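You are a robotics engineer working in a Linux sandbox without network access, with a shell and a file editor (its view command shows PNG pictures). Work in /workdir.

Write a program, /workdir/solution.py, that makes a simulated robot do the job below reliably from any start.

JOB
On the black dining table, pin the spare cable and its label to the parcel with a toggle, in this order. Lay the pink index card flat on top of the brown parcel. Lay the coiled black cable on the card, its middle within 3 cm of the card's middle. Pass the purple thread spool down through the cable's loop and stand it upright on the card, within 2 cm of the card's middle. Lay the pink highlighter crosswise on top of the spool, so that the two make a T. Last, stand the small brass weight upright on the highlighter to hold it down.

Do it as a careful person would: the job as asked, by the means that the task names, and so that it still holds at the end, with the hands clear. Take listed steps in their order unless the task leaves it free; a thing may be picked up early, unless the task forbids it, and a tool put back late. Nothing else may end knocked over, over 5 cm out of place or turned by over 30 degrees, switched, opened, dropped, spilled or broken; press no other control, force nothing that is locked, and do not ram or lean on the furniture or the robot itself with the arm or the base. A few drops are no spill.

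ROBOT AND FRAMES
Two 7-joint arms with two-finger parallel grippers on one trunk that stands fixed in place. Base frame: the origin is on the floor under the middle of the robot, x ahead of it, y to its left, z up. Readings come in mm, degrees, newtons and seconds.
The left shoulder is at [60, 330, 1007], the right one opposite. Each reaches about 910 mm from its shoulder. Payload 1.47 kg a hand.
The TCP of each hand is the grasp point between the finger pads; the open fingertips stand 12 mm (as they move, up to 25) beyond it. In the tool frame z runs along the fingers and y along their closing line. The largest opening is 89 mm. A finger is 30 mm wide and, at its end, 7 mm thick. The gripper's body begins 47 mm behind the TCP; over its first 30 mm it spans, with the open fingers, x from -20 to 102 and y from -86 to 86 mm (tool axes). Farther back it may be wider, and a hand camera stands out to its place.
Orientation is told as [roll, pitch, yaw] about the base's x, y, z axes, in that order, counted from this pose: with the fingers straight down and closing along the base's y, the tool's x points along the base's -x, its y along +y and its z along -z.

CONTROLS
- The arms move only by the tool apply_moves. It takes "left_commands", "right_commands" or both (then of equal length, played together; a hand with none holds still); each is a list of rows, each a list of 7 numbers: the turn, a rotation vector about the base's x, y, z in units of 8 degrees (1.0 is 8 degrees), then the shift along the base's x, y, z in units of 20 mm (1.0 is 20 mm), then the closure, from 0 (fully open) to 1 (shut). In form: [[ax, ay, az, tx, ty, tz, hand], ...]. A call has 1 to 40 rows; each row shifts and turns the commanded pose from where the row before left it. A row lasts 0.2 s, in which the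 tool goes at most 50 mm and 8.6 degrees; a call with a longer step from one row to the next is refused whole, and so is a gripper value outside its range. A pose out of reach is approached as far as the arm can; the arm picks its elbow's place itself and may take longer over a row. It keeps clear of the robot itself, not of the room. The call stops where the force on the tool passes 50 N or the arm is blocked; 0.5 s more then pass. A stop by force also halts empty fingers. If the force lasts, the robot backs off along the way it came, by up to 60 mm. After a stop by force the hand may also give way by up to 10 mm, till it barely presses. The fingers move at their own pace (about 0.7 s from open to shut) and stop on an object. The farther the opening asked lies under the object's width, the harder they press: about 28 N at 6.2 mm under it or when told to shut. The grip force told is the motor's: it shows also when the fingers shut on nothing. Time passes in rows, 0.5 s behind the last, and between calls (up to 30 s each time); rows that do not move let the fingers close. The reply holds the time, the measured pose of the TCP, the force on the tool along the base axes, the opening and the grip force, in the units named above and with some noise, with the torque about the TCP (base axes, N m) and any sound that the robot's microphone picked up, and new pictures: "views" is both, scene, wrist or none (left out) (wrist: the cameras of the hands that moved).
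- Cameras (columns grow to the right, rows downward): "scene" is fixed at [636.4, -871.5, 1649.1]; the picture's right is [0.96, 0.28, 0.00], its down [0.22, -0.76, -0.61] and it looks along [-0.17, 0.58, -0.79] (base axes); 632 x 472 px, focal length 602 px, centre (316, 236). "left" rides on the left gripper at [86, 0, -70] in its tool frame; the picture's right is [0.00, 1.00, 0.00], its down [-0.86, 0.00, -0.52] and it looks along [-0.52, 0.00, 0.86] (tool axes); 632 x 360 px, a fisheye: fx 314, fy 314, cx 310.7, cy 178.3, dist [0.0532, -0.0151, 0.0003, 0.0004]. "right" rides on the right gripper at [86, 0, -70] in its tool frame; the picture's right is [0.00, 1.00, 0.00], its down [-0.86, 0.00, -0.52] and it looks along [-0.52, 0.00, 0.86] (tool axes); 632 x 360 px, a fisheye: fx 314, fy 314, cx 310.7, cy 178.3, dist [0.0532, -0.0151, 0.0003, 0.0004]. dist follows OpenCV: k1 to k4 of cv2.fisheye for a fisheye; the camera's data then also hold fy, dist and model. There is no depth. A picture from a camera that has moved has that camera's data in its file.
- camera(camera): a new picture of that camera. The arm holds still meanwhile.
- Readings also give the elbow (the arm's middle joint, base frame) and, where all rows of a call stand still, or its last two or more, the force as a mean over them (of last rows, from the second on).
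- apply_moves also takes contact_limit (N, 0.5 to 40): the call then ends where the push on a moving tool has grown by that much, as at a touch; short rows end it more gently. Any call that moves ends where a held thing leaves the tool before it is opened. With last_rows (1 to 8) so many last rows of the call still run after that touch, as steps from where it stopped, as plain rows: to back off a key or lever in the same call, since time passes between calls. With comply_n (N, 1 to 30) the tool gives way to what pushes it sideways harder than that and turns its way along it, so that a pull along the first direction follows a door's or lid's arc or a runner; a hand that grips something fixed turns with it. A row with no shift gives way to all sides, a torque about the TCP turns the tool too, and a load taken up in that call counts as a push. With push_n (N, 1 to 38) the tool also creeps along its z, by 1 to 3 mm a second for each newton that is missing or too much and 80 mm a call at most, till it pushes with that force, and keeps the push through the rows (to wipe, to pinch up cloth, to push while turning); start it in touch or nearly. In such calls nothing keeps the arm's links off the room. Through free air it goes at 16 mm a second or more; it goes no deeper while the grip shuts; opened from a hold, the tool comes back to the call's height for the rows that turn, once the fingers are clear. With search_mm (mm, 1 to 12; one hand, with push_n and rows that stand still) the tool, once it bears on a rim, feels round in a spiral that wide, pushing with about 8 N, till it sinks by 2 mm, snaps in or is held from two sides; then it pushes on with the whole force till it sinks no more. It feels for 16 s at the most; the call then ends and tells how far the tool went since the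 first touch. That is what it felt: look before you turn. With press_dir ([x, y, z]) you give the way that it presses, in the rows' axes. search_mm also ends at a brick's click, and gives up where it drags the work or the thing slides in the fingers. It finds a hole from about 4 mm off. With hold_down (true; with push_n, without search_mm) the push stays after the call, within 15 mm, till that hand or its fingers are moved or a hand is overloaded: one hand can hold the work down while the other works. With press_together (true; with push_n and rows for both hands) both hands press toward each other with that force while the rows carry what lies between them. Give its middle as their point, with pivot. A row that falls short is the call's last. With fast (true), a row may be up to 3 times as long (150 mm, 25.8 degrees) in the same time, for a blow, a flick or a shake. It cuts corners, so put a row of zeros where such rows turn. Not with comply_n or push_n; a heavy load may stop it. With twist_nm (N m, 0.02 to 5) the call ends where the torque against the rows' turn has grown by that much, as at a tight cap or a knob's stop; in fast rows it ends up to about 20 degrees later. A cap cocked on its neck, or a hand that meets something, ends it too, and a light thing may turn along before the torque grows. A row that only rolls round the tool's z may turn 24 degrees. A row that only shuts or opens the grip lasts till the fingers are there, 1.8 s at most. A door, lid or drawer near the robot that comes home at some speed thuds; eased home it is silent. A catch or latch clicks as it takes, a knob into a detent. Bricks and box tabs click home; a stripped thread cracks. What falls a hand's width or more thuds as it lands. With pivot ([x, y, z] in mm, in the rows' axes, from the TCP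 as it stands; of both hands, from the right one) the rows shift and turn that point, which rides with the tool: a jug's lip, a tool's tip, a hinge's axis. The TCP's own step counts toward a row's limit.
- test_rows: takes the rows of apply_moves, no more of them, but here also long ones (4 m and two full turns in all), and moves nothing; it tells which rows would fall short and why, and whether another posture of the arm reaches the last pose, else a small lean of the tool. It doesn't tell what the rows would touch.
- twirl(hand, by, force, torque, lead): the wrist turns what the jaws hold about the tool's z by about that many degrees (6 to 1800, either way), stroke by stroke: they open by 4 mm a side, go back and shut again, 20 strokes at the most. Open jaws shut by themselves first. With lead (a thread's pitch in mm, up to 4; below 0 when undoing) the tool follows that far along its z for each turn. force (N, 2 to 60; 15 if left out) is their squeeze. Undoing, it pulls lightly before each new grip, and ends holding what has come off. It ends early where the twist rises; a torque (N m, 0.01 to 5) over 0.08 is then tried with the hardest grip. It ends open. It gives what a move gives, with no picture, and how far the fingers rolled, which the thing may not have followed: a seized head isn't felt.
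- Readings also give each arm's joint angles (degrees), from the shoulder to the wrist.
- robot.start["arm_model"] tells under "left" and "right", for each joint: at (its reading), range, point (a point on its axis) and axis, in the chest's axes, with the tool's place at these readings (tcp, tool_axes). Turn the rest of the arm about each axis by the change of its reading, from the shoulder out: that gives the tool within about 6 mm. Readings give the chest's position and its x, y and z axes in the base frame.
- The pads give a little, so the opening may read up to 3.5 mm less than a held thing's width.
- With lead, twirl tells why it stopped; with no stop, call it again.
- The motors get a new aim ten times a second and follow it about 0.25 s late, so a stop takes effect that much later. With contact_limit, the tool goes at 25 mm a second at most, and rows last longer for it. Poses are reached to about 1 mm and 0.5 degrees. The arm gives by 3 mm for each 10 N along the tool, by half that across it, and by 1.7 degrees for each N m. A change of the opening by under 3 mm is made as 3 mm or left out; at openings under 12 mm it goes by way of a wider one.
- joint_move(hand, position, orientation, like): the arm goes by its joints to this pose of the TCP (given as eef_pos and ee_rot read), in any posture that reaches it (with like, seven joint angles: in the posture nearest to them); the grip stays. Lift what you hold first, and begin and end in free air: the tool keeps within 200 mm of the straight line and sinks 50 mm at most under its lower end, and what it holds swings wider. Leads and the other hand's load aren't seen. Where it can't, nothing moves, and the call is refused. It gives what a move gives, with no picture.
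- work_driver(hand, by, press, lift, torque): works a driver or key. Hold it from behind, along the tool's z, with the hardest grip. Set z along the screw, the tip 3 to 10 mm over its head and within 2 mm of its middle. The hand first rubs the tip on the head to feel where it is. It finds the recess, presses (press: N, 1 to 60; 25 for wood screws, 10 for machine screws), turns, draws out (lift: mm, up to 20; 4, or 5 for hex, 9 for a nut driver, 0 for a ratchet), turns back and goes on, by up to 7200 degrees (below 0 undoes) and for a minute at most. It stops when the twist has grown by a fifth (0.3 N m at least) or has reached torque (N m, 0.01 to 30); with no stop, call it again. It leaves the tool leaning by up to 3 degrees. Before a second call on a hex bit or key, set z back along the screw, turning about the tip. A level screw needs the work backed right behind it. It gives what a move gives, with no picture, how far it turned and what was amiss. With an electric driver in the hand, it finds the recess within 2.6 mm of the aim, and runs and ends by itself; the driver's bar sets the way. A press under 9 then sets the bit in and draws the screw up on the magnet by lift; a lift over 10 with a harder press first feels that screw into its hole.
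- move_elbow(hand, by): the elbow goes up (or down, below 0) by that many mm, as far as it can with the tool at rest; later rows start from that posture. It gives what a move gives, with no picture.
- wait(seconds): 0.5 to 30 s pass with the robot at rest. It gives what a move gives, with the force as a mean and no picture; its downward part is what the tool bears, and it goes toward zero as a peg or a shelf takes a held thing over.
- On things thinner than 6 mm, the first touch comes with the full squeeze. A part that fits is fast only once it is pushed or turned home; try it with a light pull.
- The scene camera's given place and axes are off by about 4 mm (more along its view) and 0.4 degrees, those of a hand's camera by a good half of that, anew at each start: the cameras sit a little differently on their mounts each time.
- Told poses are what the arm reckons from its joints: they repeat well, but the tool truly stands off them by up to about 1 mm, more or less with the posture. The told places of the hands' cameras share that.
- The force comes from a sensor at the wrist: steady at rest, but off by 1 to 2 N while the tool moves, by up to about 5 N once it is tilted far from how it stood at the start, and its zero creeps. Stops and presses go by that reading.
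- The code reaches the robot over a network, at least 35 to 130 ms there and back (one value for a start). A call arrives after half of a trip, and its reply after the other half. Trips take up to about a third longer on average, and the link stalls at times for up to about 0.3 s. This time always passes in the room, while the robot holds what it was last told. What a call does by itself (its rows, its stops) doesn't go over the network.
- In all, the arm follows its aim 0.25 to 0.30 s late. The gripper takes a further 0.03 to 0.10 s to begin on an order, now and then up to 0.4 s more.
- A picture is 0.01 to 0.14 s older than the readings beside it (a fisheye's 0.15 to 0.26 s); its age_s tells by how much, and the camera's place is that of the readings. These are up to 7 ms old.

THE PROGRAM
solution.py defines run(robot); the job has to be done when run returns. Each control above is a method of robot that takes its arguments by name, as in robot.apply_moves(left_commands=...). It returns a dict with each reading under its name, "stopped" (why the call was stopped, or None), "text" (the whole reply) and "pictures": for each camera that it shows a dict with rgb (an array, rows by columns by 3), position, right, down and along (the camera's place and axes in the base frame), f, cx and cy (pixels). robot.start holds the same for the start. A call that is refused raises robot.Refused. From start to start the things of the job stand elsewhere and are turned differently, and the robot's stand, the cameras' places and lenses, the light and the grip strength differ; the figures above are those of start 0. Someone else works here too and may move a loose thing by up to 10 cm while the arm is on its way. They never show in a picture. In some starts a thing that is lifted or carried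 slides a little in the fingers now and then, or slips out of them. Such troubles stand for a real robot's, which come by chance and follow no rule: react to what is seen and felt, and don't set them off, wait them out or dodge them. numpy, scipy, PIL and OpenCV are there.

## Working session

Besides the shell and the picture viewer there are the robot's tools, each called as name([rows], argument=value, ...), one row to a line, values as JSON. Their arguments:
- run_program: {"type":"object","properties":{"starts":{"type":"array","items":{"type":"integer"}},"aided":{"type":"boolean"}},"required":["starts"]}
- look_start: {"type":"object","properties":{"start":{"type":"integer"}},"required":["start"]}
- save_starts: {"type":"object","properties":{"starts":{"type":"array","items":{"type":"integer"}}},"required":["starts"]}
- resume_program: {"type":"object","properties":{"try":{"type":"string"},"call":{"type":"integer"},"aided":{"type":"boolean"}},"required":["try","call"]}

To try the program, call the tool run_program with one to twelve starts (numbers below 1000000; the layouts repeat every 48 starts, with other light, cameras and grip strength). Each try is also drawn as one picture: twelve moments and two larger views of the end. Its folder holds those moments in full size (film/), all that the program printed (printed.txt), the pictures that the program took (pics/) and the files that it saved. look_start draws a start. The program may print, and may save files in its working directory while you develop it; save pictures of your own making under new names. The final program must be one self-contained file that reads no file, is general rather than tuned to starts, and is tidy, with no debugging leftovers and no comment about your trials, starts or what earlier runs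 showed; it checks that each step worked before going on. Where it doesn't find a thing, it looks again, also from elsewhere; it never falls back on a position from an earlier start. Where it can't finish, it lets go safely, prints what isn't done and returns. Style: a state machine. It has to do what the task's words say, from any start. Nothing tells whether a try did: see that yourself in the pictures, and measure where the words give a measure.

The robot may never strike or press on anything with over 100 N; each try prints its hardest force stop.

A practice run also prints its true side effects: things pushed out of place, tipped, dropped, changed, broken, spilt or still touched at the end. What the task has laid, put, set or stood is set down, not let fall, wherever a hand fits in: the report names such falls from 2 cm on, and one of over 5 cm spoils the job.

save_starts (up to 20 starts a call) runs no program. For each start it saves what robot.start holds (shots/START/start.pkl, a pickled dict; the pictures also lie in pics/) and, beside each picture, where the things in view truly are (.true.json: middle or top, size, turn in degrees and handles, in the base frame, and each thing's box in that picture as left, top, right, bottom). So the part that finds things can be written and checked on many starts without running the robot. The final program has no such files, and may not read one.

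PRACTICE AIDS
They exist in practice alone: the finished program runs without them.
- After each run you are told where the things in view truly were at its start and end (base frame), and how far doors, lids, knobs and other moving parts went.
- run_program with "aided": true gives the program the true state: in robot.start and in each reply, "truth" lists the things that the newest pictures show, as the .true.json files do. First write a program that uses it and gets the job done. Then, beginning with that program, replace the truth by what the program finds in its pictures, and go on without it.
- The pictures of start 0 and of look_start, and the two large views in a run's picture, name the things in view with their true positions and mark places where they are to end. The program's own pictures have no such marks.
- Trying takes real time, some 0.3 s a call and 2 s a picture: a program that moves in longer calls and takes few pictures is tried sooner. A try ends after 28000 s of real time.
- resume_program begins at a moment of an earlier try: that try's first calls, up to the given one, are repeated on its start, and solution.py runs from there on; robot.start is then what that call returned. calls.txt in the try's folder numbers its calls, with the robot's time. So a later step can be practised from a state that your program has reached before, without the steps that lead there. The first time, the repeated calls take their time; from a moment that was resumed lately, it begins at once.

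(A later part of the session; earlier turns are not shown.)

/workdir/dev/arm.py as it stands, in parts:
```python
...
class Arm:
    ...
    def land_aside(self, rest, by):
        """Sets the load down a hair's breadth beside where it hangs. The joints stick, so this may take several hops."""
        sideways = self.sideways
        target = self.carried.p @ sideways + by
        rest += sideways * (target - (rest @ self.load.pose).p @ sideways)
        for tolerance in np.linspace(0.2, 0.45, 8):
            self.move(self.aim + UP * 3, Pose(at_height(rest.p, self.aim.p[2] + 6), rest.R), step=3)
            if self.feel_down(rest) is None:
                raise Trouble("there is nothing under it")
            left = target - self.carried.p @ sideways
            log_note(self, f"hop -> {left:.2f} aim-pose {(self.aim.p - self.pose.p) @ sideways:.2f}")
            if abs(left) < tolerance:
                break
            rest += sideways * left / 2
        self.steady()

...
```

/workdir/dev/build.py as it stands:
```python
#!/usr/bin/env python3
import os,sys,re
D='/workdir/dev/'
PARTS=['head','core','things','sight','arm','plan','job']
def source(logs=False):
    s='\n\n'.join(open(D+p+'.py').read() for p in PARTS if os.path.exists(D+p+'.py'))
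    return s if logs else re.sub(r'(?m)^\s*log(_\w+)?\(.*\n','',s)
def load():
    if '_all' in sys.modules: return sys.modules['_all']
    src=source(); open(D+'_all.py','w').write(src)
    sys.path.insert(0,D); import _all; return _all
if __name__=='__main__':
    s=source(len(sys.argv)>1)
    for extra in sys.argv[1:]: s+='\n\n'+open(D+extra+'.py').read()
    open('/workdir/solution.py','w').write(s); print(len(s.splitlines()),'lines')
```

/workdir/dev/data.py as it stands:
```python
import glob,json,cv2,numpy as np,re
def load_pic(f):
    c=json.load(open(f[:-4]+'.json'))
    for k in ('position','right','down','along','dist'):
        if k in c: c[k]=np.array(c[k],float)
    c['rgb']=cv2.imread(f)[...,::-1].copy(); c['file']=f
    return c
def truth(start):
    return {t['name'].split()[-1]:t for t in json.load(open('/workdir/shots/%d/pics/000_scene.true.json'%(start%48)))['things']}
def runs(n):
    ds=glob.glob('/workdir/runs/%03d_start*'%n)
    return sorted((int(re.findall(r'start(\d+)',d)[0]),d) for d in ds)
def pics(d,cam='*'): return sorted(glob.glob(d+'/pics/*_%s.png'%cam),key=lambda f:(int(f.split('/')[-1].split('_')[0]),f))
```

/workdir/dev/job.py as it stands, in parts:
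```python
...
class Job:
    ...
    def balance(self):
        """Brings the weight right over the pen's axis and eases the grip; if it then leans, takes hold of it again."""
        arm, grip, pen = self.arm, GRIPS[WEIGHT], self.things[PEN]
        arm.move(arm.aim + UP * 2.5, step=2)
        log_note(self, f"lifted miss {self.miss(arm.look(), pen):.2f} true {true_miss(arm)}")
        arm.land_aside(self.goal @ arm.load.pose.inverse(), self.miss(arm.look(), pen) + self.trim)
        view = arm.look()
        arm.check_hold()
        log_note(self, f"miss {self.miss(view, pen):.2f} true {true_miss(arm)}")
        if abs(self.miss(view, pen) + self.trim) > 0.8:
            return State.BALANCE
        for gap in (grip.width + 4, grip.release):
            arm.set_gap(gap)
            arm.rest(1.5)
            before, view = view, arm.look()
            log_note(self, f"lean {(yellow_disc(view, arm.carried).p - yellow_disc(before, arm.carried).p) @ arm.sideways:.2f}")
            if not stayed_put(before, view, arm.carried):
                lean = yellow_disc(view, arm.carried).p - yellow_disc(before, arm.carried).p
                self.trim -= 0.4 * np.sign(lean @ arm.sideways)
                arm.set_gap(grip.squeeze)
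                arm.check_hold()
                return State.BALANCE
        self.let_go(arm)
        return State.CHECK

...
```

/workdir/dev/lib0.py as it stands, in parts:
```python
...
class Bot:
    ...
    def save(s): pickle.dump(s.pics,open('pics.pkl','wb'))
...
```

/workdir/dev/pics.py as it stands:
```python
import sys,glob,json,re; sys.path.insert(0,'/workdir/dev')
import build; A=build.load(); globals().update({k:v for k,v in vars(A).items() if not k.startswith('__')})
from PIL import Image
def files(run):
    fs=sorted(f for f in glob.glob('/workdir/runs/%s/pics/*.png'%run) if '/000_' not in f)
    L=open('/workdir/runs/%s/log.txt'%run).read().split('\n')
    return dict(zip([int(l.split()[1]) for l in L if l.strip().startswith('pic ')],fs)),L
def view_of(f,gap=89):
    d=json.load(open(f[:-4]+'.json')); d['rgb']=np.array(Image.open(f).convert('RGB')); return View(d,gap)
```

```bash
cd /workdir; for f in runs/035_start*/log.txt; do echo -n "$(basename $(dirname $f)): "; grep -hE "lifted miss|^    miss|same |lean -?[0-9]+\.[0-9]|T brass weight.*846" $f | sed -E 's/T brass weight.*(tilt [0-9]+).*/\1/; s/lifted miss/\nL/; s/ true / t/' | tr -s ' ' | tr '\n' ';' | sed 's/;;/\n   /g'; echo; done
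```

```text
035_start2:  ;L 0.22 t0.4; miss 0.17 t0.4; lean 0.23; same 0.88 0.87; lean -0.67; same 0.89 0.89;
035_start23:  ;L 0.37 t0.0; miss 0.52 t0.3; lean 0.48; same 0.90 0.90; lean 0.48; same 0.97 0.97;
035_start38:  ;L 0.75 t0.4; miss 0.95 t0.8; ;L 0.40 t0.8; miss 0.85 t0.8; ;L 1.15 t1.7; miss -0.20 t0.1; lean 0.00; same 0.89 0.88; lean -0.45; same 0.91 0.91;
035_start39:  ;L -0.63 t-0.4; miss -0.78 t0.1; lean -0.43; same 0.95 0.80; lean -1.11; same 0.87 0.87;
035_start40:  ;L 0.27 t-0.2; miss 0.20 t-0.2; lean -0.70; same 0.84 0.82; lean -0.70; same 0.86 0.86;
035_start41:  ;L 1.17 t0.8; miss 1.65 t0.8; ;L 2.42 t1.7; miss -0.80 t-1.5; ;L -0.75 t-1.5; miss -0.35 t-0.1; lean 0.68; same 0.89 0.85; lean 0.00; same 0.96 0.96;
035_start42:  ;L 0.15 t-0.5; miss -0.30 t-0.5; lean 0.00; same 0.84 0.83; lean -0.66; same 0.81 0.80;
035_start43:  ;L -0.30 t-0.9; miss -0.10 t-0.9; lean 0.45; same 0.86 0.86; lean 0.45; same 0.95 0.95;
035_start44:  ;L 1.80 t0.3; miss -1.68 t-1.6; ;L -2.58 t-1.9; miss 0.70 t0.3; lean 0.64; same 0.87 0.85; lean 0.00; same 0.94 0.94;
035_start45:  ;L -1.08 t-0.9; miss 0.20 t-0.6; lean 0.69; same 0.85 0.85; lean 0.00; same 0.93 0.93;
035_start46:  ;L 0.40 t-0.0; miss -0.28 t-0.4; lean 0.00; same 0.90 0.90; lean 0.00; same 0.97 0.97;
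035_start47: 
```

```bash
cd /workdir; grep -A9 "^LOCATE highlighter" runs/035_start43/log.txt | head -11 | cut -c1-150; grep -h "held off" runs/02[036]*/log.txt runs/03[45]*/log.txt | tr -d '[]' | awk '{d=sqrt($3*$3+$4*$4+$5*$5); if (d>4 || $7>6) print}' | head -20; sed -n '/^BALANCE/,/^CHECK/p' runs/035_start44/log.txt | tr -s ' ' | cut -c1-100 | tr '\n' ';' | sed 's/BALANCE/\nB/g; s/aim-pose/ap/g; s/hop ->/h/g'; sed -n '/^BALANCE/,/^CHECK/p' runs/035_start41/log.txt | tr -s ' ' | cut -c1-100 | tr '\n' ';' | sed 's/BALANCE/\nB/g; s/aim-pose/ap/g; s/hop ->/h/g'; cat dev/t_pen2.py
```

```text
LOCATE highlighter  t=278 call 195
      pic 199 right
    seen highlighter r14 m0.89 [609. -33. 740.] 15 err [0.5 0.8] 0.1
    seen parcel r14 m0.10 [723.  -2. 740.] 18 
GRASP highlighter  t=282 call 199
      pic 205 right
    seen highlighter r10 m0.86 [607. -34. 740.] 15 err [-1.1  0.1] 0.2
    gap 15.5 err [-0.3 -0.2 -0.1] lean 31 heading 15 right to [741.   8. 817.]
SET_DOWN highlighter  t=294 call 210
      pic 214 right
--
    held off  6.1 -0.5  0.4 tilt 0
    held off -3.8  1.8  0.2 tilt 0
    held off -3.9  1.5  0.2 tilt 0
    held off -4.   1.6 -0.1 tilt 0
    held off  1.2  0.4 -5.6 tilt 4
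    held off  0.6  0.7 -6.8 tilt 0
    held off  0.9 -4.5  0.1 tilt 1
    held off  0.6 -0.8 -1.  tilt 7
    held off -4.   0.9  0.4 tilt 1
    held off  1.8 -3.8 -0.3 tilt 1
    held off -3.9  1.9  0.6 tilt 0
    held off  1.4 -4.2 -0.4 tilt 1
    held off  5.7 -0.1 -0.3 tilt 1
    held off -0.6  0.7 -4.  tilt 1
    held off  2.2 -3.7 -0.2 tilt 1
    held off  1.3  0.9 -1.5 tilt 9
    held off  1.  -4.2 -2.7 tilt 2
    held off  3.5  0.2 -2.7 tilt 18
    held off  0.1  0.5 -0.4 tilt 7
    held off  4.1 -1.  -0.6 tilt 1

B weight t=290 call 221; pic 224 right; lifted miss 1.80 true 0.3; pic 226 right; h -0.69 ap -0.60; h 0.40 ap 0.15; h 0.23 ap 0.17; pic 236 right; miss -1.68 true -1.6;
B weight t=312 call 236; pic 239 right; lifted miss -2.58 true -1.9; pic 241 right; h -0.01 ap 0.08; pic 247 right; miss 0.70 true 0.3; pic 251 right; lean 0.64; same 0.87 0.85; pic 255 right; lean 0.00; same 0.94 0.94;CHECK weight t=336 call 258;
B weight t=398 call 306; pic 309 left; lifted miss 1.17 true 0.8; pic 311 left; h 1.36 ap 1.51; h 0.23 ap 1.07; pic 319 left; miss 1.65 true 0.8;
B weight t=414 call 319; pic 322 left; lifted miss 2.42 true 1.7; pic 324 left; h -0.30 ap -0.15; h -0.62 ap -0.62; h -0.50 ap -0.80; h -0.18 ap -0.73; pic 336 left; miss -0.80 true -1.5;
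B weight t=440 call 336; pic 339 left; lifted miss -0.75 true -1.5; pic 341 left; h -0.60 ap -0.44; h -0.29 ap -0.44; h 0.38 ap 0.09; h 0.65 ap 0.55; h -0.49 ap -0.27; h -0.31 ap -0.33; pic 357 left; miss -0.35 true -0.1; pic 361 left; lean 0.68; same 0.89 0.85; pic 365 left; lean 0.00; same 0.96 0.96;CHECK weight t=486 call 368;import sys; sys.path.insert(0,'/workdir/dev')
from data import *; from mont import *; import build; S=build.load()
from _all import *
def variant(L,n,w=8.5): return replace(PEN,length=L,edges=np.vstack([box(-L/2,L/2,-8.5,8.5)]+[stroke((x,-w),(x,w)) for x in (-L/2,L/2)]*n))
def spread(xs,w=6): return replace(PEN,edges=np.vstack([stroke((-60,y),(60,y)) for y in (-8.5,8.5)]+[stroke((s*x,-w),(s*x,w)) for x in xs for s in (-1,1)]))
V={'old':PEN,'127x0':variant(127,0),'127x2':variant(127,2,6),'128x2':variant(128,2,6),'sp':spread((62,63.5,65)),'sp2':spread((62.5,64,64,65.5)),'sp3':spread((63,64.5))}
E={k:[] for k in V}; ims=[]
for d in sorted(glob.glob('/workdir/runs/0[12][0-9]_start*')):
    s=int(re.findall(r'start(\d+)',d)[0]); t=truth(s)['highlighter']; th=standing(PEN,at_height(t['centre'],740),t['yaw'])
    for x in pics(d)[9:]:
        if 'scene' in x: continue
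        v=View(load_pic(x),40)
        if np.linalg.norm(v.pose.p-th.p)<270 and apart(v.pose.p,th.p)<120:
            r={k:search([v],kk,th.p+[2,2,0],14,1.0,yaw=th.yaw,swing=10) for k,kk in V.items()}
            if r['old'].match>0.75:
                for k in V: E[k].append((th.pose.into(r[k].p)[0],r[k].match))
                if len(ims)<12 and len(E['old'])%2:
                    g=th.pose.out(lattice(np.arange(-80,80,.4),np.arange(-20,20,.4),[8.5])).reshape(100,400,3); im=v.sample(g)[0].astype(np.uint8)[...,::-1].copy()
                    for xx in (-61.5,61.5): cv2.line(im,(int((xx+80)/.4),0),(int((xx+80)/.4),20),(0,255,0))
                    ims.append(im)
for k in V: e=np.array(E[k]); print(k,len(e),np.round(e[:,0]).astype(int).tolist(),'sd %.1f'%e[:,0].std(),'m %.2f'%e[:,1].min())
ims=ims[:len(ims)//3*3]; cv2.imwrite('/workdir/view/a.png',np.vstack([np.hstack(ims[i:i+3]) for i in range(0,len(ims),3)]))
```

```bash
cd /workdir/dev; grep -B14 "held off \[-56" ../runs/035_start43/log.txt | cut -c1-120 | grep -v "pic "; python3 - <<'EOF'
from pics import *
ims=[]
F,L=files('035_start44')
for c in (224,236,247): ims.append(cv2.resize(np.array(Image.open(F[c]).convert('RGB'))[60:340,170:450],None,fx=1.5,fy=1.5,interpolation=cv2.INTER_CUBIC))
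F,L=files('035_start41')
for c in (309,319,357): ims.append(cv2.resize(np.array(Image.open(F[c]).convert('RGB'))[60:340,170:450],None,fx=1.5,fy=1.5,interpolation=cv2.INTER_CUBIC))
Image.fromarray(np.vstack([np.hstack(ims[:3]),np.hstack(ims[3:])])).save('/workdir/view/a.png')
EOF
```

```text
    seen cable r3 m0.55 [742.   9. 777.] -99 err [-1.9 -0.5] 2.0
    done 3 card-parcel 6 cable 14 spool 2
LOCATE spool  t=217 call 143
    seen highlighter r14 m0.90 [425. 280. 740.] -91 err [2.2 1.7] 0.3
GRASP highlighter  t=222 call 147
      swing to [-14.6, -64.0, -13.7, 156.8, -0.3, 57.9, -23.8]
      T highlighter [417.0, 219.0, 749.0] yaw 89.0 tilt 0 [740.0, 757.0]
      T highlighter [416.0, 216.0, 749.0] yaw 89.0 tilt 0 [740.0, 757.0]
    seen highlighter r10 m0.46 [419. 273. 740.] -91 err [ 2.8 56.8] -0.5
    gap 16.9 err [ 0.6 -0.  -0.8] lean 31 heading 89 right to [743.   7. 817.]
SET_DOWN highlighter  t=244 call 161
    held off [-56.7   0.3  -0.2] tilt 0
```

View /workdir/view/a.png

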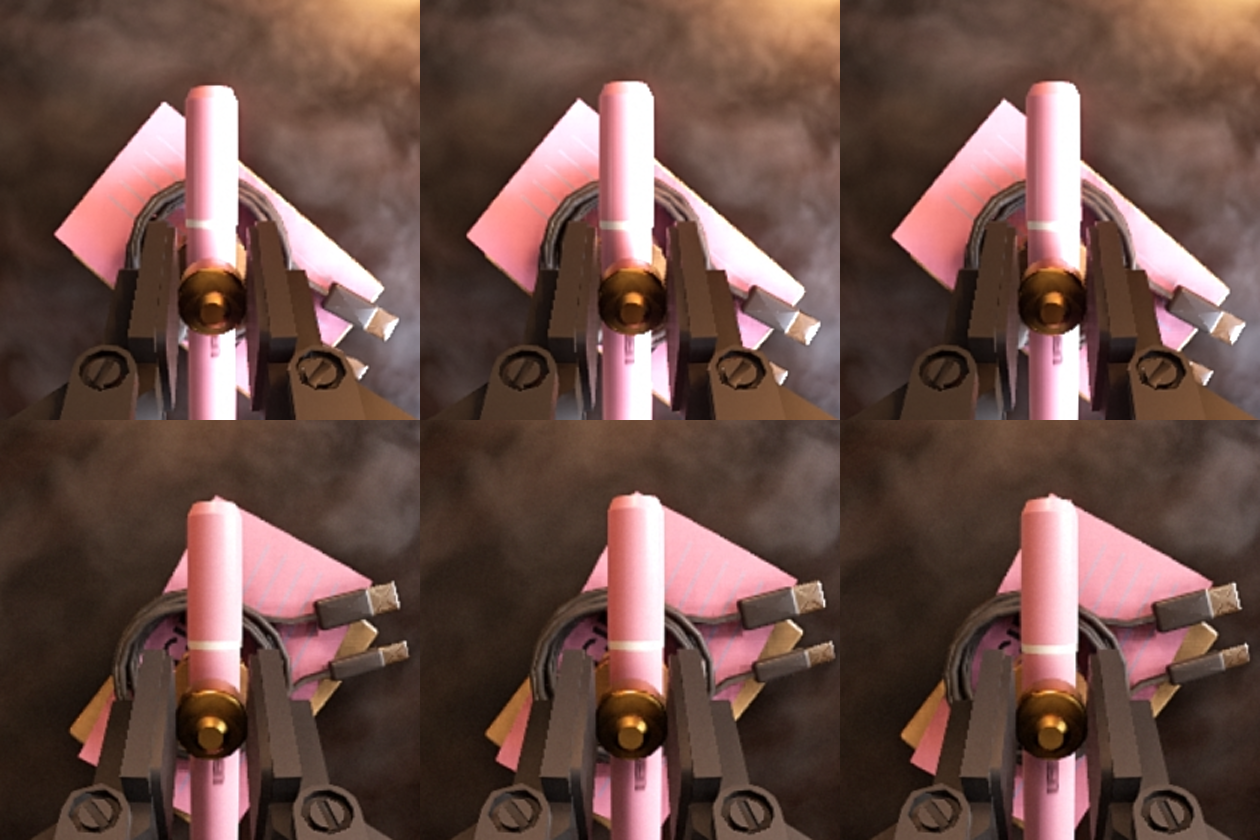

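```bash
cd /workdir; ls; ls dev; wc -l dev/*.py; cat dev/build.py; cat dev/ed.py
```

```text
dev
pics
runs
shots
solution.py
start0
view
__pycache__
_all.py
arm.py
build.py
core.py
data.py
e1.py
e2.py
e3.py
e4.py
e5.py
e6.py
e7.py
e8.py
ed.py
ends.json
job.py
job_old.py
lib0.py
m.py
mont.py
pics.py
plan.py
plan_old.py
s.sh
sight.py
t_close.py
t_follow.py
t_pen.py
t_pen2.py
t_plan.py
t_plan2.py
t_plan3.py
t_right.py
t_rim.py
t_sil.py
t_survey.py
t_w.py
tables.pkl
tail.py
things.py
x1.py
x2.py
x3.py
xlib.py
z1.py
z2.py
  1651 dev/_all.py
   177 dev/arm.py
    15 dev/build.py
   172 dev/core.py
    13 dev/data.py
    23 dev/e1.py
    28 dev/e2.py
    21 dev/e3.py
    24 dev/e4.py
    19 dev/e5.py
    41 dev/e6.py
    41 dev/e7.py
    44 dev/e8.py
     9 dev/ed.py
   578 dev/job.py
   525 dev/job_old.py
   122 dev/lib0.py
     9 dev/m.py
    13 dev/mont.py
     9 dev/pics.py
   391 dev/plan.py
   347 dev/plan_old.py
   230 dev/sight.py
    21 dev/t_close.py
    40 dev/t_follow.py
    17 dev/t_pen.py
    22 dev/t_pen2.py
    25 dev/t_plan.py
    31 dev/t_plan2.py
    44 dev/t_plan3.py
    20 dev/t_right.py
    16 dev/t_rim.py
    14 dev/t_sil.py
    31 dev/t_survey.py
     8 dev/t_w.py
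    59 dev/tail.py
   118 dev/things.py
    15 dev/x1.py
    22 dev/x2.py
    13 dev/x3.py
    17 dev/xlib.py
     8 dev/z1.py
     9 dev/z2.py
  5052 total
#!/usr/bin/env python3
import os,sys,re
D='/workdir/dev/'
PARTS=['head','core','things','sight','arm','plan','job']
def source(logs=False):
    s='\n\n'.join(open(D+p+'.py').read() for p in PARTS if os.path.exists(D+p+'.py'))
    return s if logs else re.sub(r'(?m)^\s*log(_\w+)?\(.*\n','',s)
def load():
    if '_all' in sys.modules: return sys.modules['_all']
    src=source(); open(D+'_all.py','w').write(src)
    sys.path.insert(0,D); import _all; return _all
if __name__=='__main__':
    s=source(len(sys.argv)>1)
    for extra in sys.argv[1:]: s+='\n\n'+open(D+extra+'.py').read()
    open('/workdir/solution.py','w').write(s); print(len(s.splitlines()),'lines')
def sub(f,*pairs):
    f='/workdir/dev/'+f; s=open(f).read()
    for a,b in zip(pairs[::2],pairs[1::2]):
        assert s.count(a)==1,(f,s.count(a),a)
        s=s.replace(a,b)
    open(f,'w').write(s)
def between(f,a,b,new):
    f='/workdir/dev/'+f; s=open(f).read(); i=s.index(a); j=s.index(b,i+1) if b else len(s)
    open(f,'w').write(s[:i]+new+s[j:])
```

```bash
cd /workdir/dev; cat core.py things.py
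```

```text
import enum
import functools
import itertools
from collections import Counter
from dataclasses import dataclass, replace

import cv2
import numpy as np
from scipy import ndimage, optimize, sparse
from scipy.spatial.transform import Rotation

# ---------------------------------------------------------------- geometry

UP = np.array([0.0, 0.0, 1.0])
TOOL_AT_REST = np.diag([-1.0, 1.0, -1.0])
SIDES = ("left", "right")


def about(axis, degrees):
    """Rotation matrices about the x, y or z axis (0, 1, 2), for one angle or an array of them."""
    a = np.radians(degrees)
    i, j = (axis + 1) % 3, (axis + 2) % 3
    m = np.zeros(np.shape(a) + (3, 3))
    m[..., axis, axis] = 1
    m[..., i, i] = m[..., j, j] = np.cos(a)
    m[..., j, i], m[..., i, j] = np.sin(a), -np.sin(a)
    return m


def wrap(degrees, period=360.0):
    return (degrees + period / 2) % period - period / 2


def way(degrees):
    """The level unit vector with this heading."""
    return about(2, degrees)[..., 0]


def heading_of(vector):
    return float(np.degrees(np.arctan2(vector[1], vector[0])))


def at_height(point, z):
    return np.array([point[0], point[1], z], float)


def apart(a, b):
    """The distance of two points as seen from above."""
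    return float(np.hypot(a[0] - b[0], a[1] - b[1]))


def leaning(heading, lean, roll=0.0):
    """Tool axes with the fingertips swung from straight down toward a heading, the camera ahead of them."""
    return about(2, heading) @ about(1, -lean) @ np.diag([1.0, -1.0, -1.0]) @ about(2, roll)


class Pose:
    """A frame: its origin p and its axes, the columns of R."""

    def __init__(self, p, R):
        self.p, self.R = np.array(p, float), np.array(R, float)

    def __matmul__(self, other):
        return Pose(self.out(other.p), self.R @ other.R)

    def __add__(self, shift):
        return Pose(self.p + shift, self.R)

    def inverse(self):
        return Pose(-self.R.T @ self.p, self.R.T)

    def out(self, points):
        return np.asarray(points, float) @ self.R.T + self.p

    def into(self, points):
        return (np.asarray(points, float) - self.p) @ self.R

    def turn_to(self, other):
        return Rotation.from_matrix(other.R @ self.R.T).as_rotvec(degrees=True)

    def toward(self, other, share):
        turn = Rotation.from_rotvec(self.turn_to(other) * share, degrees=True).as_matrix()
        return Pose(self.p + (other.p - self.p) * share, turn @ self.R)


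# ---------------------------------------------------------------- the robot

OPEN = 89.0
FINGER_HALF_WIDTH, FINGER_THICKNESS = 15.0, 7.0
CAMERA_TILT = 31.0
CAMERA_ON_TOOL = Pose([86.0, 0.0, -70.0], about(1, -CAMERA_TILT) @ about(2, 90))


def tip_reach(gap):
    """How far the fingertips stand beyond the TCP: they ride on links of 55 mm."""
    return np.sqrt(55.0 ** 2 - (gap / 2 - 9.0) ** 2) - 29.3


def finger_pieces(gap):
    """The corners of the fingers' convex parts, in the tool's frame."""
    sections = [(0, 0, FINGER_THICKNESS), (32, 0, 11), (36, 0, 19), (64, 0, 40), (75, 0, 44)]
    rims = [[(x, gap / 2 + y, tip_reach(gap) - back) for x in (-FINGER_HALF_WIDTH, FINGER_HALF_WIDTH) for y in span]
            for back, *span in sections]
    return [np.array(a + b) * [1, side, 1] for a, b in zip(rims, rims[1:]) for side in (-1, 1)]


def lattice(xs, ys, zs):
    return np.stack(np.meshgrid(xs, ys, zs), -1).reshape(-1, 3).astype(float)


@functools.lru_cache
def hand_points(gap):
    """Points on the hand in the tool's frame, and the room that each of them needs."""
    fingers = np.vstack([np.linspace(*np.split(np.linspace(piece[[0, 1, 4, 5]], piece[[2, 3, 6, 7]], 5), 2, 1), 5)
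                        .reshape(-1, 3) for piece in finger_pieces(gap)])
    body = np.vstack([lattice([-20, 20], [-50, -25, 0, 25, 50], [-47]),
                      lattice([-36, 0, 36], [-60, -30, 0, 30, 60], [-77, -110, -150]),
                      lattice([60, 102], [-22, 22], [-47, -75, -105])])
    wrist = lattice([0], [0], [-180, -220, -260])
    return np.vstack([fingers, body, wrist]), np.repeat([0.0, 8.0, 60.0], [len(fingers), len(body), len(wrist)])


class Chain:
    """Closed-form kinematics of one arm, from the model that the robot tells."""

    def __init__(self, model, chest):
        points, axes = np.array(model["point"]), np.array(model["axis"])
        frame, origins, signs = Pose(np.zeros(3), np.eye(3)), [], []
        for point, axis, reading in zip(points, axes, model["at"]):
            origins.append(frame.out(point))
            signs.append(np.sign((frame.R @ axis).sum()))
            back = Rotation.from_rotvec(-reading * axis / np.linalg.norm(axis), degrees=True).as_matrix()
            frame = frame @ Pose(point - back @ point, back)
        tool = frame @ Pose(model["tcp"], np.transpose(model["tool_axes"]))
        self.signs, self.limits, self.tool_axes = np.array(signs), np.array(model["range"]), np.round(tool.R)
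        self.shoulder = origins[1] + chest
        self.upper, self.fore, self.hand = origins[3] - origins[1], origins[5] - origins[3], tool.p - origins[5]

    @property
    def length(self):
        return np.linalg.norm(self.upper) + np.linalg.norm(self.fore)

    def tool_at(self, joints):
        q1, q2, q3, q4, q5, q6, q7 = joints * self.signs
        upper = Pose(self.shoulder, about(2, q1) @ about(1, q2) @ about(2, q3))
        hand = upper @ Pose(self.upper, about(1, q4)) @ Pose(self.fore, about(2, q5) @ about(1, q6))
        return hand @ Pose(self.hand, about(2, q7) @ self.tool_axes)

    def postures(self, pose, slack=8.0):
        """All postures at a pose, in steps of the last joint: joint angles, elbows and wrists."""
        q7 = np.tile(np.arange(-168.0, 169.0, 4.0), 2)
        hand = pose.R @ self.tool_axes.T @ about(2, -q7)
        wrist = pose.p - hand @ self.hand
        span = wrist - self.shoulder
        a, b, length = np.linalg.norm(self.upper), np.linalg.norm(self.fore), np.linalg.norm(span, axis=1)
        straight = np.arctan2(self.upper[0], self.upper[2]) - np.arctan2(self.fore[0], self.fore[2])
        q4 = np.degrees(straight + np.arccos(np.clip((length ** 2 - a * a - b * b) / (2 * a * b), -1, 1)))
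        in_fore, in_hand = about(1, -q4) @ self.upper + self.fore, np.einsum("nij,ni->nj", hand, span)
        sine = -in_hand[:, 1] / in_fore[:, 0]
        q5 = np.degrees(np.arcsin(np.clip(sine, -1, 1)))
        q5[len(q5) // 2:] = wrap(180 - q5[len(q5) // 2:])
        q6 = wrap(np.degrees(np.arctan2(in_fore[:, 0] * np.cos(np.radians(q5)), in_fore[:, 2])
                             - np.arctan2(in_hand[:, 0], in_hand[:, 2])))
        upper = hand @ about(1, -q6) @ about(2, -q5) @ about(1, -q4)
        lean = np.where(upper[:, 0, 2] < 0, -1.0, 1.0)
        q1 = np.degrees(np.arctan2(lean * upper[:, 1, 2], lean * upper[:, 0, 2]))
        q2 = lean * np.degrees(np.arccos(np.clip(upper[:, 2, 2], -1, 1)))
        q3 = np.degrees(np.arctan2(lean * upper[:, 2, 1], -lean * upper[:, 2, 0]))
        joints = np.stack([q1, q2, q3, q4, q5, q6, q7], 1) * self.signs
        good = ((length < a + b - slack) & (np.abs(sine) < 1)
                & (joints > self.limits[:, 0] + 8).all(1) & (joints < self.limits[:, 1] - 8).all(1))
        return joints[good], (self.shoulder + upper @ self.upper)[good], wrist[good]
# ---------------------------------------------------------------- the things

TABLE_TOP = 740.0


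def stroke(a, b):
    """Points along a straight edge, each with the edge's direction."""
    a, b = complex(*a), complex(*b)
    count = max(2, int(abs(b - a) / 3))
    return np.column_stack([a + (b - a) * (np.arange(count) + 0.5) / count, np.full(count, (b - a) / abs(b - a))])


def box(x0, x1, y0, y1):
    corners = [(x0, y0), (x1, y0), (x1, y1), (x0, y1)]
    return np.vstack([stroke(corners[i - 1], corners[i]) for i in range(4)])


def ring(radius):
    spokes = np.exp(2j * np.pi * np.arange(32) / 32)
    return np.column_stack([radius * spokes, 1j * spokes])


@dataclass(frozen=True, eq=False)
class Kind:
    """What a thing looks like from above: its outline lies at `level` over its foot and repeats with `period`."""
    name: str
    length: float
    width: float
    height: float
    level: float
    period: float = 180.0
    hues: tuple = None
    least_saturation: float = 0.0
    edges: np.ndarray = None
    overhang: float = 0.0

    @property
    def outline(self):
        if self.edges is not None:
            return self.edges
        if not self.period:
            return ring(self.width / 2)
        return box(-self.length / 2, self.length / 2, -self.width / 2, self.width / 2)

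    def clearance(self, x, y):
        """The distance from the footprint, below zero inside it."""
        radius = self.width / 2 if self.overhang or not self.period else 0.0
        dx = np.abs(x - self.overhang / 2) - (self.length / 2 - radius)
        dy = np.abs(y) - (self.width / 2 - radius)
        return np.hypot(np.maximum(dx, 0), np.maximum(dy, 0)) + np.minimum(np.maximum(dx, dy), 0) - radius


PINK, TAN, GREEN, PURPLE = (-100.0, 14.0), (18.0, 56.0), (80.0, 170.0), (240.0, 305.0)
LOOP_INNER, LOOP_OUTER = 24.5, 35.0
CARD = Kind("index card", 127, 76, 2, 2, hues=PINK, least_saturation=0.04)
PARCEL = Kind("parcel", 120, 80, 35, 35, hues=TAN, least_saturation=0.15)
CABLE = Kind("cable", 121, 70, 14, 8, 360, overhang=51,
             edges=np.vstack([ring(LOOP_INNER + 1), ring(30), ring(LOOP_OUTER - 1),
                              box(51, 86, 5, 17), box(51, 86, -16.5, -8.5)]))
SPOOL = Kind("spool", 30, 30, 40, 40, 0, TAN, 0.15)
PEN = Kind("highlighter", 127, 17, 16.5, 8.5, hues=PINK, least_saturation=0.04)
WEIGHT = Kind("weight", 19, 19, 27, 19, 0, TAN, 0.35)
MARKER = Kind("green marker", 135, 20, 20, 10, hues=GREEN, least_saturation=0.2)
LYING_SPOOL = Kind("spool on its side", 40, 30, 30, 15, hues=PURPLE, least_saturation=0.15)
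LYING_WEIGHT = Kind("weight on its side", 28, 19, 19, 9.5, 360, TAN, 0.35, overhang=10,
                    edges=np.vstack([box(-9, 9, -9.5, 9.5), stroke((11, 3.5), (18, 3.5)), stroke((11, -3.5), (18, -3.5)),
                                     stroke((18, -3), (18, 3))]))
TOPPLED = {SPOOL: LYING_SPOOL, WEIGHT: LYING_WEIGHT}


def guises(kind):
    return (kind, TOPPLED[kind]) if kind in TOPPLED else (kind,)


@dataclass
class Thing:
    """A thing at its place; the frame's origin is the middle of its foot, for the cable that of its loop."""
    kind: Kind
    pose: Pose
    match: float = 1.0

    @property
    def p(self):
        return self.pose.p

    @property
    def yaw(self):
        return heading_of(self.pose.R[:, 0])

    @property
    def top(self):
        return self.p[2] + self.kind.height

    @property
    def raised(self):
        return self.p[2] > TABLE_TOP + 10

    @property
    def toppled(self):
        return self.kind in TOPPLED.values()

    @property
    def hull(self):
        rim = self.kind.outline[:, 0]
        return self.pose.out([(spot.real, spot.imag, z) for z in (0, self.kind.height) for spot in rim])

    def clearance(self, points):
        local = self.pose.into(points)
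        return self.kind.clearance(local[..., 0], local[..., 1])

    def distance(self, points):
        over = np.asarray(points)[..., 2] - self.top
        aside = self.clearance(points)
        return np.where((over > 0) & (aside > 0), np.hypot(over, aside), np.maximum(over, aside))


def standing(kind, foot, yaw=0.0, match=1.0):
    return Thing(kind, Pose(foot, about(2, yaw)), match)
```

```bash
cd /workdir/dev; cat sight.py
```

```text
# ---------------------------------------------------------------- pictures

class View:
    """One picture of a hand's camera, and the part of it that the fingers leave free."""

    def __init__(self, picture, gap):
        self.data = picture
        self.rgb = np.asarray(picture["rgb"], np.float32)
        self.pose = Pose(picture["position"], np.column_stack([picture[k] for k in ("right", "down", "along")]))
        self.tool = self.pose @ CAMERA_ON_TOOL.inverse()
        self.free = np.ones(self.rgb.shape[:2], np.float32)
        for piece in finger_pieces(gap):
            cv2.fillConvexPoly(self.free, cv2.convexHull(self.pixels(self.tool.out(piece))).astype(np.int32), 0)
        self.free = cv2.erode(self.free, np.ones((11, 11)))

    def pixels(self, points):
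        c = self.data
        x, y, z = np.moveaxis(self.pose.into(points), -1, 0)
        r = np.hypot(x, y) + 1e-9
        angle = np.arctan2(r, z)
        scale = angle * np.polyval([*c["dist"][::-1], 1.0], angle ** 2) / r
        return np.stack([c["cx"] + c["f"] * x * scale, c["cy"] + c["fy"] * y * scale], -1).astype(np.float32)

    def sample(self, grid):
        """The colours at a grid of points, and whether they are in sight."""
        at = self.pixels(grid)
        return (cv2.remap(self.rgb, at, None, cv2.INTER_LINEAR, borderMode=cv2.BORDER_REPLICATE),
                cv2.remap(self.free, at, None, cv2.INTER_NEAREST))


def blurred(image, sigma):
    return cv2.GaussianBlur(image, (0, 0), sigma)


class Patch:
    """A level square as several views show it together: its colours, and the edges by their doubled angle."""

    def __init__(self, views, middle, reach, step):
        count = int(np.ceil(reach / step))
        axis = np.arange(-count, count + 1) * step
        self.middle, self.step, self.count = np.array(middle, float), step, count
        self.grid = self.middle + np.stack(np.meshgrid(axis, axis, [0.0]), -1)[:, :, 0]
        self.rgb, self.edges, self.strength, total = 0.0, 0.0, 0.0, 1e-9
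        for view in views:
            rgb, free = view.sample(self.grid)
            tone = blurred(16 * np.sqrt(rgb + 4), 0.8)
            gy, gx = np.gradient(tone, axis=(0, 1))
            slope = gx + 1j * gy
            edges, power = -(slope ** 2).mean(-1), (np.abs(slope) ** 2).mean(-1)
            glare = cv2.medianBlur(rgb.mean(-1).astype(np.uint8), 2 * int(60 / step) + 1) if len(views) > 1 else 0
            steepness = (view.pose.p[2] - self.middle[2]) / np.linalg.norm(self.grid - view.pose.p, axis=-1)
            weight = free * steepness ** 4 / (1 + (glare / 90.0) ** 4)
            self.rgb = self.rgb + weight[..., None] * rgb
            self.edges = self.edges + weight * edges / (power + EDGE_FLOOR ** 2)
            self.strength = self.strength + weight * edges / np.sqrt(power + EDGE_FLOOR ** 2)
            total = total + weight
        self.rgb = (self.rgb / total[..., None]).astype(np.float32)
        self.edges, self.strength = self.edges / total, self.strength / total

    def read(self, image, spots):
        """An image's values at spots given as x + iy."""
        at = (spots - complex(*self.middle[:2])) / self.step + self.count * (1 + 1j)
        return ndimage.map_coordinates(image, [at.imag, at.real], order=1)

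    def likeness(self, kind):
        """Where the colour is that of this kind of thing."""
        hue, saturation, value = cv2.split(cv2.cvtColor(self.rgb / 255, cv2.COLOR_RGB2HSV))
        low, high = kind.hues
        return (((hue - low) % 360 < high - low) & (saturation > kind.least_saturation) & (value > 0.3)).astype(np.float32)


EDGE_FLOOR = 4.0


def scan(patch, kind, yaws):
    """For each point of the patch the best match of the outline and colour there, and the yaw that gives it."""
    size = int(np.ceil(np.abs(kind.outline[:, 0]).max() / patch.step)) + 1
    axis = np.arange(-size, size + 1) * patch.step
    spots = axis + 1j * axis[:, None]
    parts = [blurred(part.astype(np.float32), 0.8) for part in (patch.edges.real, patch.edges.imag)]
    colour = patch.likeness(kind) if kind.hues else None
    scores = []
    for turn in np.exp(1j * np.radians(yaws)):
        points, directions = (kind.outline * turn).T
        stamp = np.zeros(spots.shape, np.complex64)
        at = points / patch.step + size * (1 + 1j)
        np.add.at(stamp, (np.rint(at.imag).astype(int), np.rint(at.real).astype(int)), directions ** 2 / len(at))
        score = sum(cv2.filter2D(part, -1, mask.copy(), borderType=cv2.BORDER_CONSTANT)
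                    for part, mask in zip(parts, (stamp.real, stamp.imag)))
        if kind.hues:
            inside = (kind.clearance((spots / turn).real, (spots / turn).imag) < -2).astype(np.float32)
            score *= np.minimum(1, 0.1 + 3 * cv2.filter2D(colour, -1, inside / inside.sum()))
        scores.append(score)
    return np.max(scores, 0), np.asarray(yaws)[np.argmax(scores, 0)]


def fit(patch, kind, spot, yaw):
    """The outline moved on to the strongest edges nearby."""
    lever = np.abs(kind.outline[:, 0]).max()

    def response(image, change):
        turn = np.exp(1j * (np.radians(yaw) + (change[2] / lever if kind.period else 0)))
        points, directions = (kind.outline * turn).T
        return (patch.read(image, points + complex(spot[0] + change[0], spot[1] + change[1])) / directions ** 2).real.mean()

    start = np.vstack([np.zeros(3), np.eye(3) * patch.step])
    best = optimize.minimize(lambda change: -response(patch.strength, change), start[0], method="Nelder-Mead",
                             options=dict(initial_simplex=start, xatol=0.03, fatol=1e-3)).x
    foot = [spot[0] + best[0], spot[1] + best[1], patch.middle[2] - kind.level]
    return standing(kind, foot, yaw + np.degrees(best[2] / lever) * bool(kind.period), response(patch.edges, best))


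def search(views, kind, foot, reach, step, allowed=None, yaw=0.0, swing=None):
    """The best match for a thing whose foot is within reach of this one."""
    lever = np.abs(kind.outline[:, 0]).max()
    patch = Patch(views, foot + UP * kind.level, reach + lever + 4 * step, step)
    swing = min(swing or 180.0, kind.period / 2)
    yaws = yaw + np.linspace(-swing, swing, 1 + 2 * int(np.ceil(np.radians(swing) * lever / (3 * step))))
    score, best_yaw = scan(patch, kind, yaws)
    score *= np.linalg.norm(patch.grid - patch.middle, axis=-1) <= reach
    if allowed:
        score *= allowed(patch.grid)
    peak = np.unravel_index(score.argmax(), score.shape)
    thing = fit(patch, kind, patch.grid[peak], best_yaw[peak])
    thing.match = score[peak]
    return thing


def common_shift(view, things, reach):
    """The shift with which these things together match a view best, and that match."""
    total = 0
    for thing in things:
        margin = int(np.abs(thing.kind.outline[:, 0]).max()) + 4
        patch = Patch([view], thing.p + UP * thing.kind.level, reach + margin, 1.0)
        total += scan(patch, thing.kind, [thing.yaw])[0][margin:-margin, margin:-margin] / len(things)
    row, column = np.unravel_index(total.argmax(), total.shape)
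    return np.array([column - reach, row - reach, 0.0]), total.max()


def silhouette(view, thing):
    """A box's kind with the edges that it shows in a view from the side."""
    kind, eye = thing.kind, thing.pose.into(view.pose.p)
    top = lattice([-kind.length / 2, kind.length / 2], [-kind.width / 2, kind.width / 2], [0])[:, :2]
    foot = top + (eye[:2] - top) * kind.level / eye[2]
    corners = cv2.convexHull(np.float32([*top, *foot]))[:, 0]
    return replace(kind, edges=np.vstack([kind.outline, *map(stroke, corners, np.roll(corners, 1, 0))]))


def pen_offset(view, pose):
    """How far a pen's middle lies to the left of this pose, by its flanks before and behind the fingers."""
    step, fits = 0.05, []
    xs, ys = np.r_[-44:-24:0.5, 16:56:1.0], np.arange(-15, 15, step)
    flanks = np.abs(ys[:, None] - ys - PEN.width) < 1.2
    for slope in np.radians(np.arange(-3, 3.1, 0.25)):
        grid = lattice(xs, ys, [PEN.level]) @ [[1, slope, 0], [0, 1, 0], [0, 0, 1]]
        rgb, _ = view.sample(pose.out(grid).reshape(len(ys), len(xs), 3))
        edge = np.sqrt(np.linalg.norm(ndimage.gaussian_filter(rgb, (0.35 / step, 1.5, 0), (1, 0, 0)), axis=-1)).mean(1)
        pairs = np.outer(edge, edge) * flanks
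        fits.append((pairs.max(), ys[list(np.unravel_index(pairs.argmax(), pairs.shape))].mean()))
    return max(fits)[1]


def yellow_disc(view, thing):
    """The spool or the weight, seen from above near where it is thought to be: a disc yellower than what is around it."""
    kind = thing.kind
    patch = Patch([view], thing.p + UP * kind.level, kind.width / 2 + 18, 0.5)
    red, green, blue = cv2.split(blurred(patch.rgb, 1))
    dull, full = (0.05, 0.22) if kind is WEIGHT else (0.02, 0.1)
    yellow = np.clip(((green - blue) / (red + green + blue + 10) - dull) / (full - dull), 0, 1)
    radius = np.linalg.norm(patch.grid - patch.middle, axis=-1)
    disc, halo = radius < kind.width / 2, np.abs(radius - kind.width / 2 - 2) < 2
    score = cv2.filter2D(yellow, -1, disc / disc.sum() - 0.5 * halo / halo.sum()) * (radius < 13)
    peak = np.unravel_index(score.argmax(), score.shape)
    return standing(kind, patch.grid[peak] - UP * kind.level, thing.yaw, score[peak])


def stayed_put(before, after, weight):
    """Whether the weight's knob and shine are the same in two views."""
    near, wide = (np.log(Patch([view], weight.p + UP * WEIGHT.level, reach, 0.25).rgb.sum(-1) + 20)
                  for view, reach in ((before, 6.5), (after, 7.5)))
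    log_note(None, f"same {cv2.matchTemplate(wide, near, cv2.TM_CCOEFF_NORMED).max():.2f} {cv2.matchTemplate(wide, near, cv2.TM_CCOEFF_NORMED)[4, 4]:.2f}")
    return cv2.matchTemplate(wide, near, cv2.TM_CCOEFF_NORMED).max() > 0.75


def rim_scores(patch, rim, shifts, length, cover=None):
    """How much lines along a supposed rim look like the true one: an edge, with the lighter floor beyond it."""
    light = np.log(patch.rgb[..., 0] + 20)
    points = rim.out(lattice(shifts, np.arange(-length / 2, length / 2, 4.0), [0])).reshape(-1, len(shifts), 3)
    line, normal = points[..., 0] + 1j * points[..., 1], complex(*rim.R[:2, 0])
    step_up = patch.read(light, line + 3 * patch.step * normal) - patch.read(light, line - 3 * patch.step * normal)
    edge = (patch.read(patch.strength, line) / -normal ** 2).real
    bare = cover.clearance(points) > 6 if cover else 1
    return (np.clip(step_up, -0.5, 0.5) * bare).mean(0) * np.maximum((edge * bare).mean(0), 0)


class Table:
    """The table's top, by its near, right and left rims; each rim is a frame with x pointing off the table."""
    WIDTH = 893.0

    def __init__(self, views):
        patch, shifts = Patch(views, [420, 0, TABLE_TOP], 750, 2.5), np.arange(-230, 230.1, 1.25)
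        guesses = [Pose(patch.middle, about(2, outward)) for outward in np.arange(168, 192, 0.25)]
        scores = np.array([rim_scores(patch, rim, shifts, 500) for rim in guesses])
        i, j = np.unravel_index(scores.argmax(), scores.shape)
        near = guesses[i] + guesses[i].R[:, 0] * shifts[j]
        right, left = (near @ Pose([-120, side * self.WIDTH / 2, 0], about(2, side * 90)) for side in (1, -1))
        both = ndimage.gaussian_filter1d(rim_scores(patch, right, shifts, 220) + rim_scores(patch, left, -shifts, 220), 1)
        self.rims = [rim + right.R[:, 0] * shifts[both.argmax()] for rim in (near, right, left)]
        self.front = self.rims[0] @ Pose(np.zeros(3), about(2, 180))

    def clearance(self, points):
        """How far points are beyond the rim, below zero over the table."""
        beyond = np.stack([rim.into(points)[..., 0] for rim in self.rims])
        return np.linalg.norm(np.maximum(beyond, 0), axis=0) + np.minimum(beyond.max(0), 0)

    def depth(self, points):
        """How far points are behind the near rim."""
        return self.front.into(points)[..., 0]

    def refine(self, view, card):
        """Measures anew, in a close view, each rim that runs near the card."""
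        shifts = np.arange(-14, 14, 0.5)
        for i, rim in enumerate(self.rims):
            inside, along, _ = rim.into(card.p)
            if -inside < 110:
                rim += rim.R[:, 1] * along
                scores = rim_scores(Patch([view], rim.p, 170, 1.0), rim, shifts, 320, card)
                log_note(None, f"rim {i} {shifts[scores.argmax()]} {scores.max():.2f}")
                if scores.max() > 0.2:
                    self.rims[i] = rim + rim.R[:, 0] * shifts[scores.argmax()]
```

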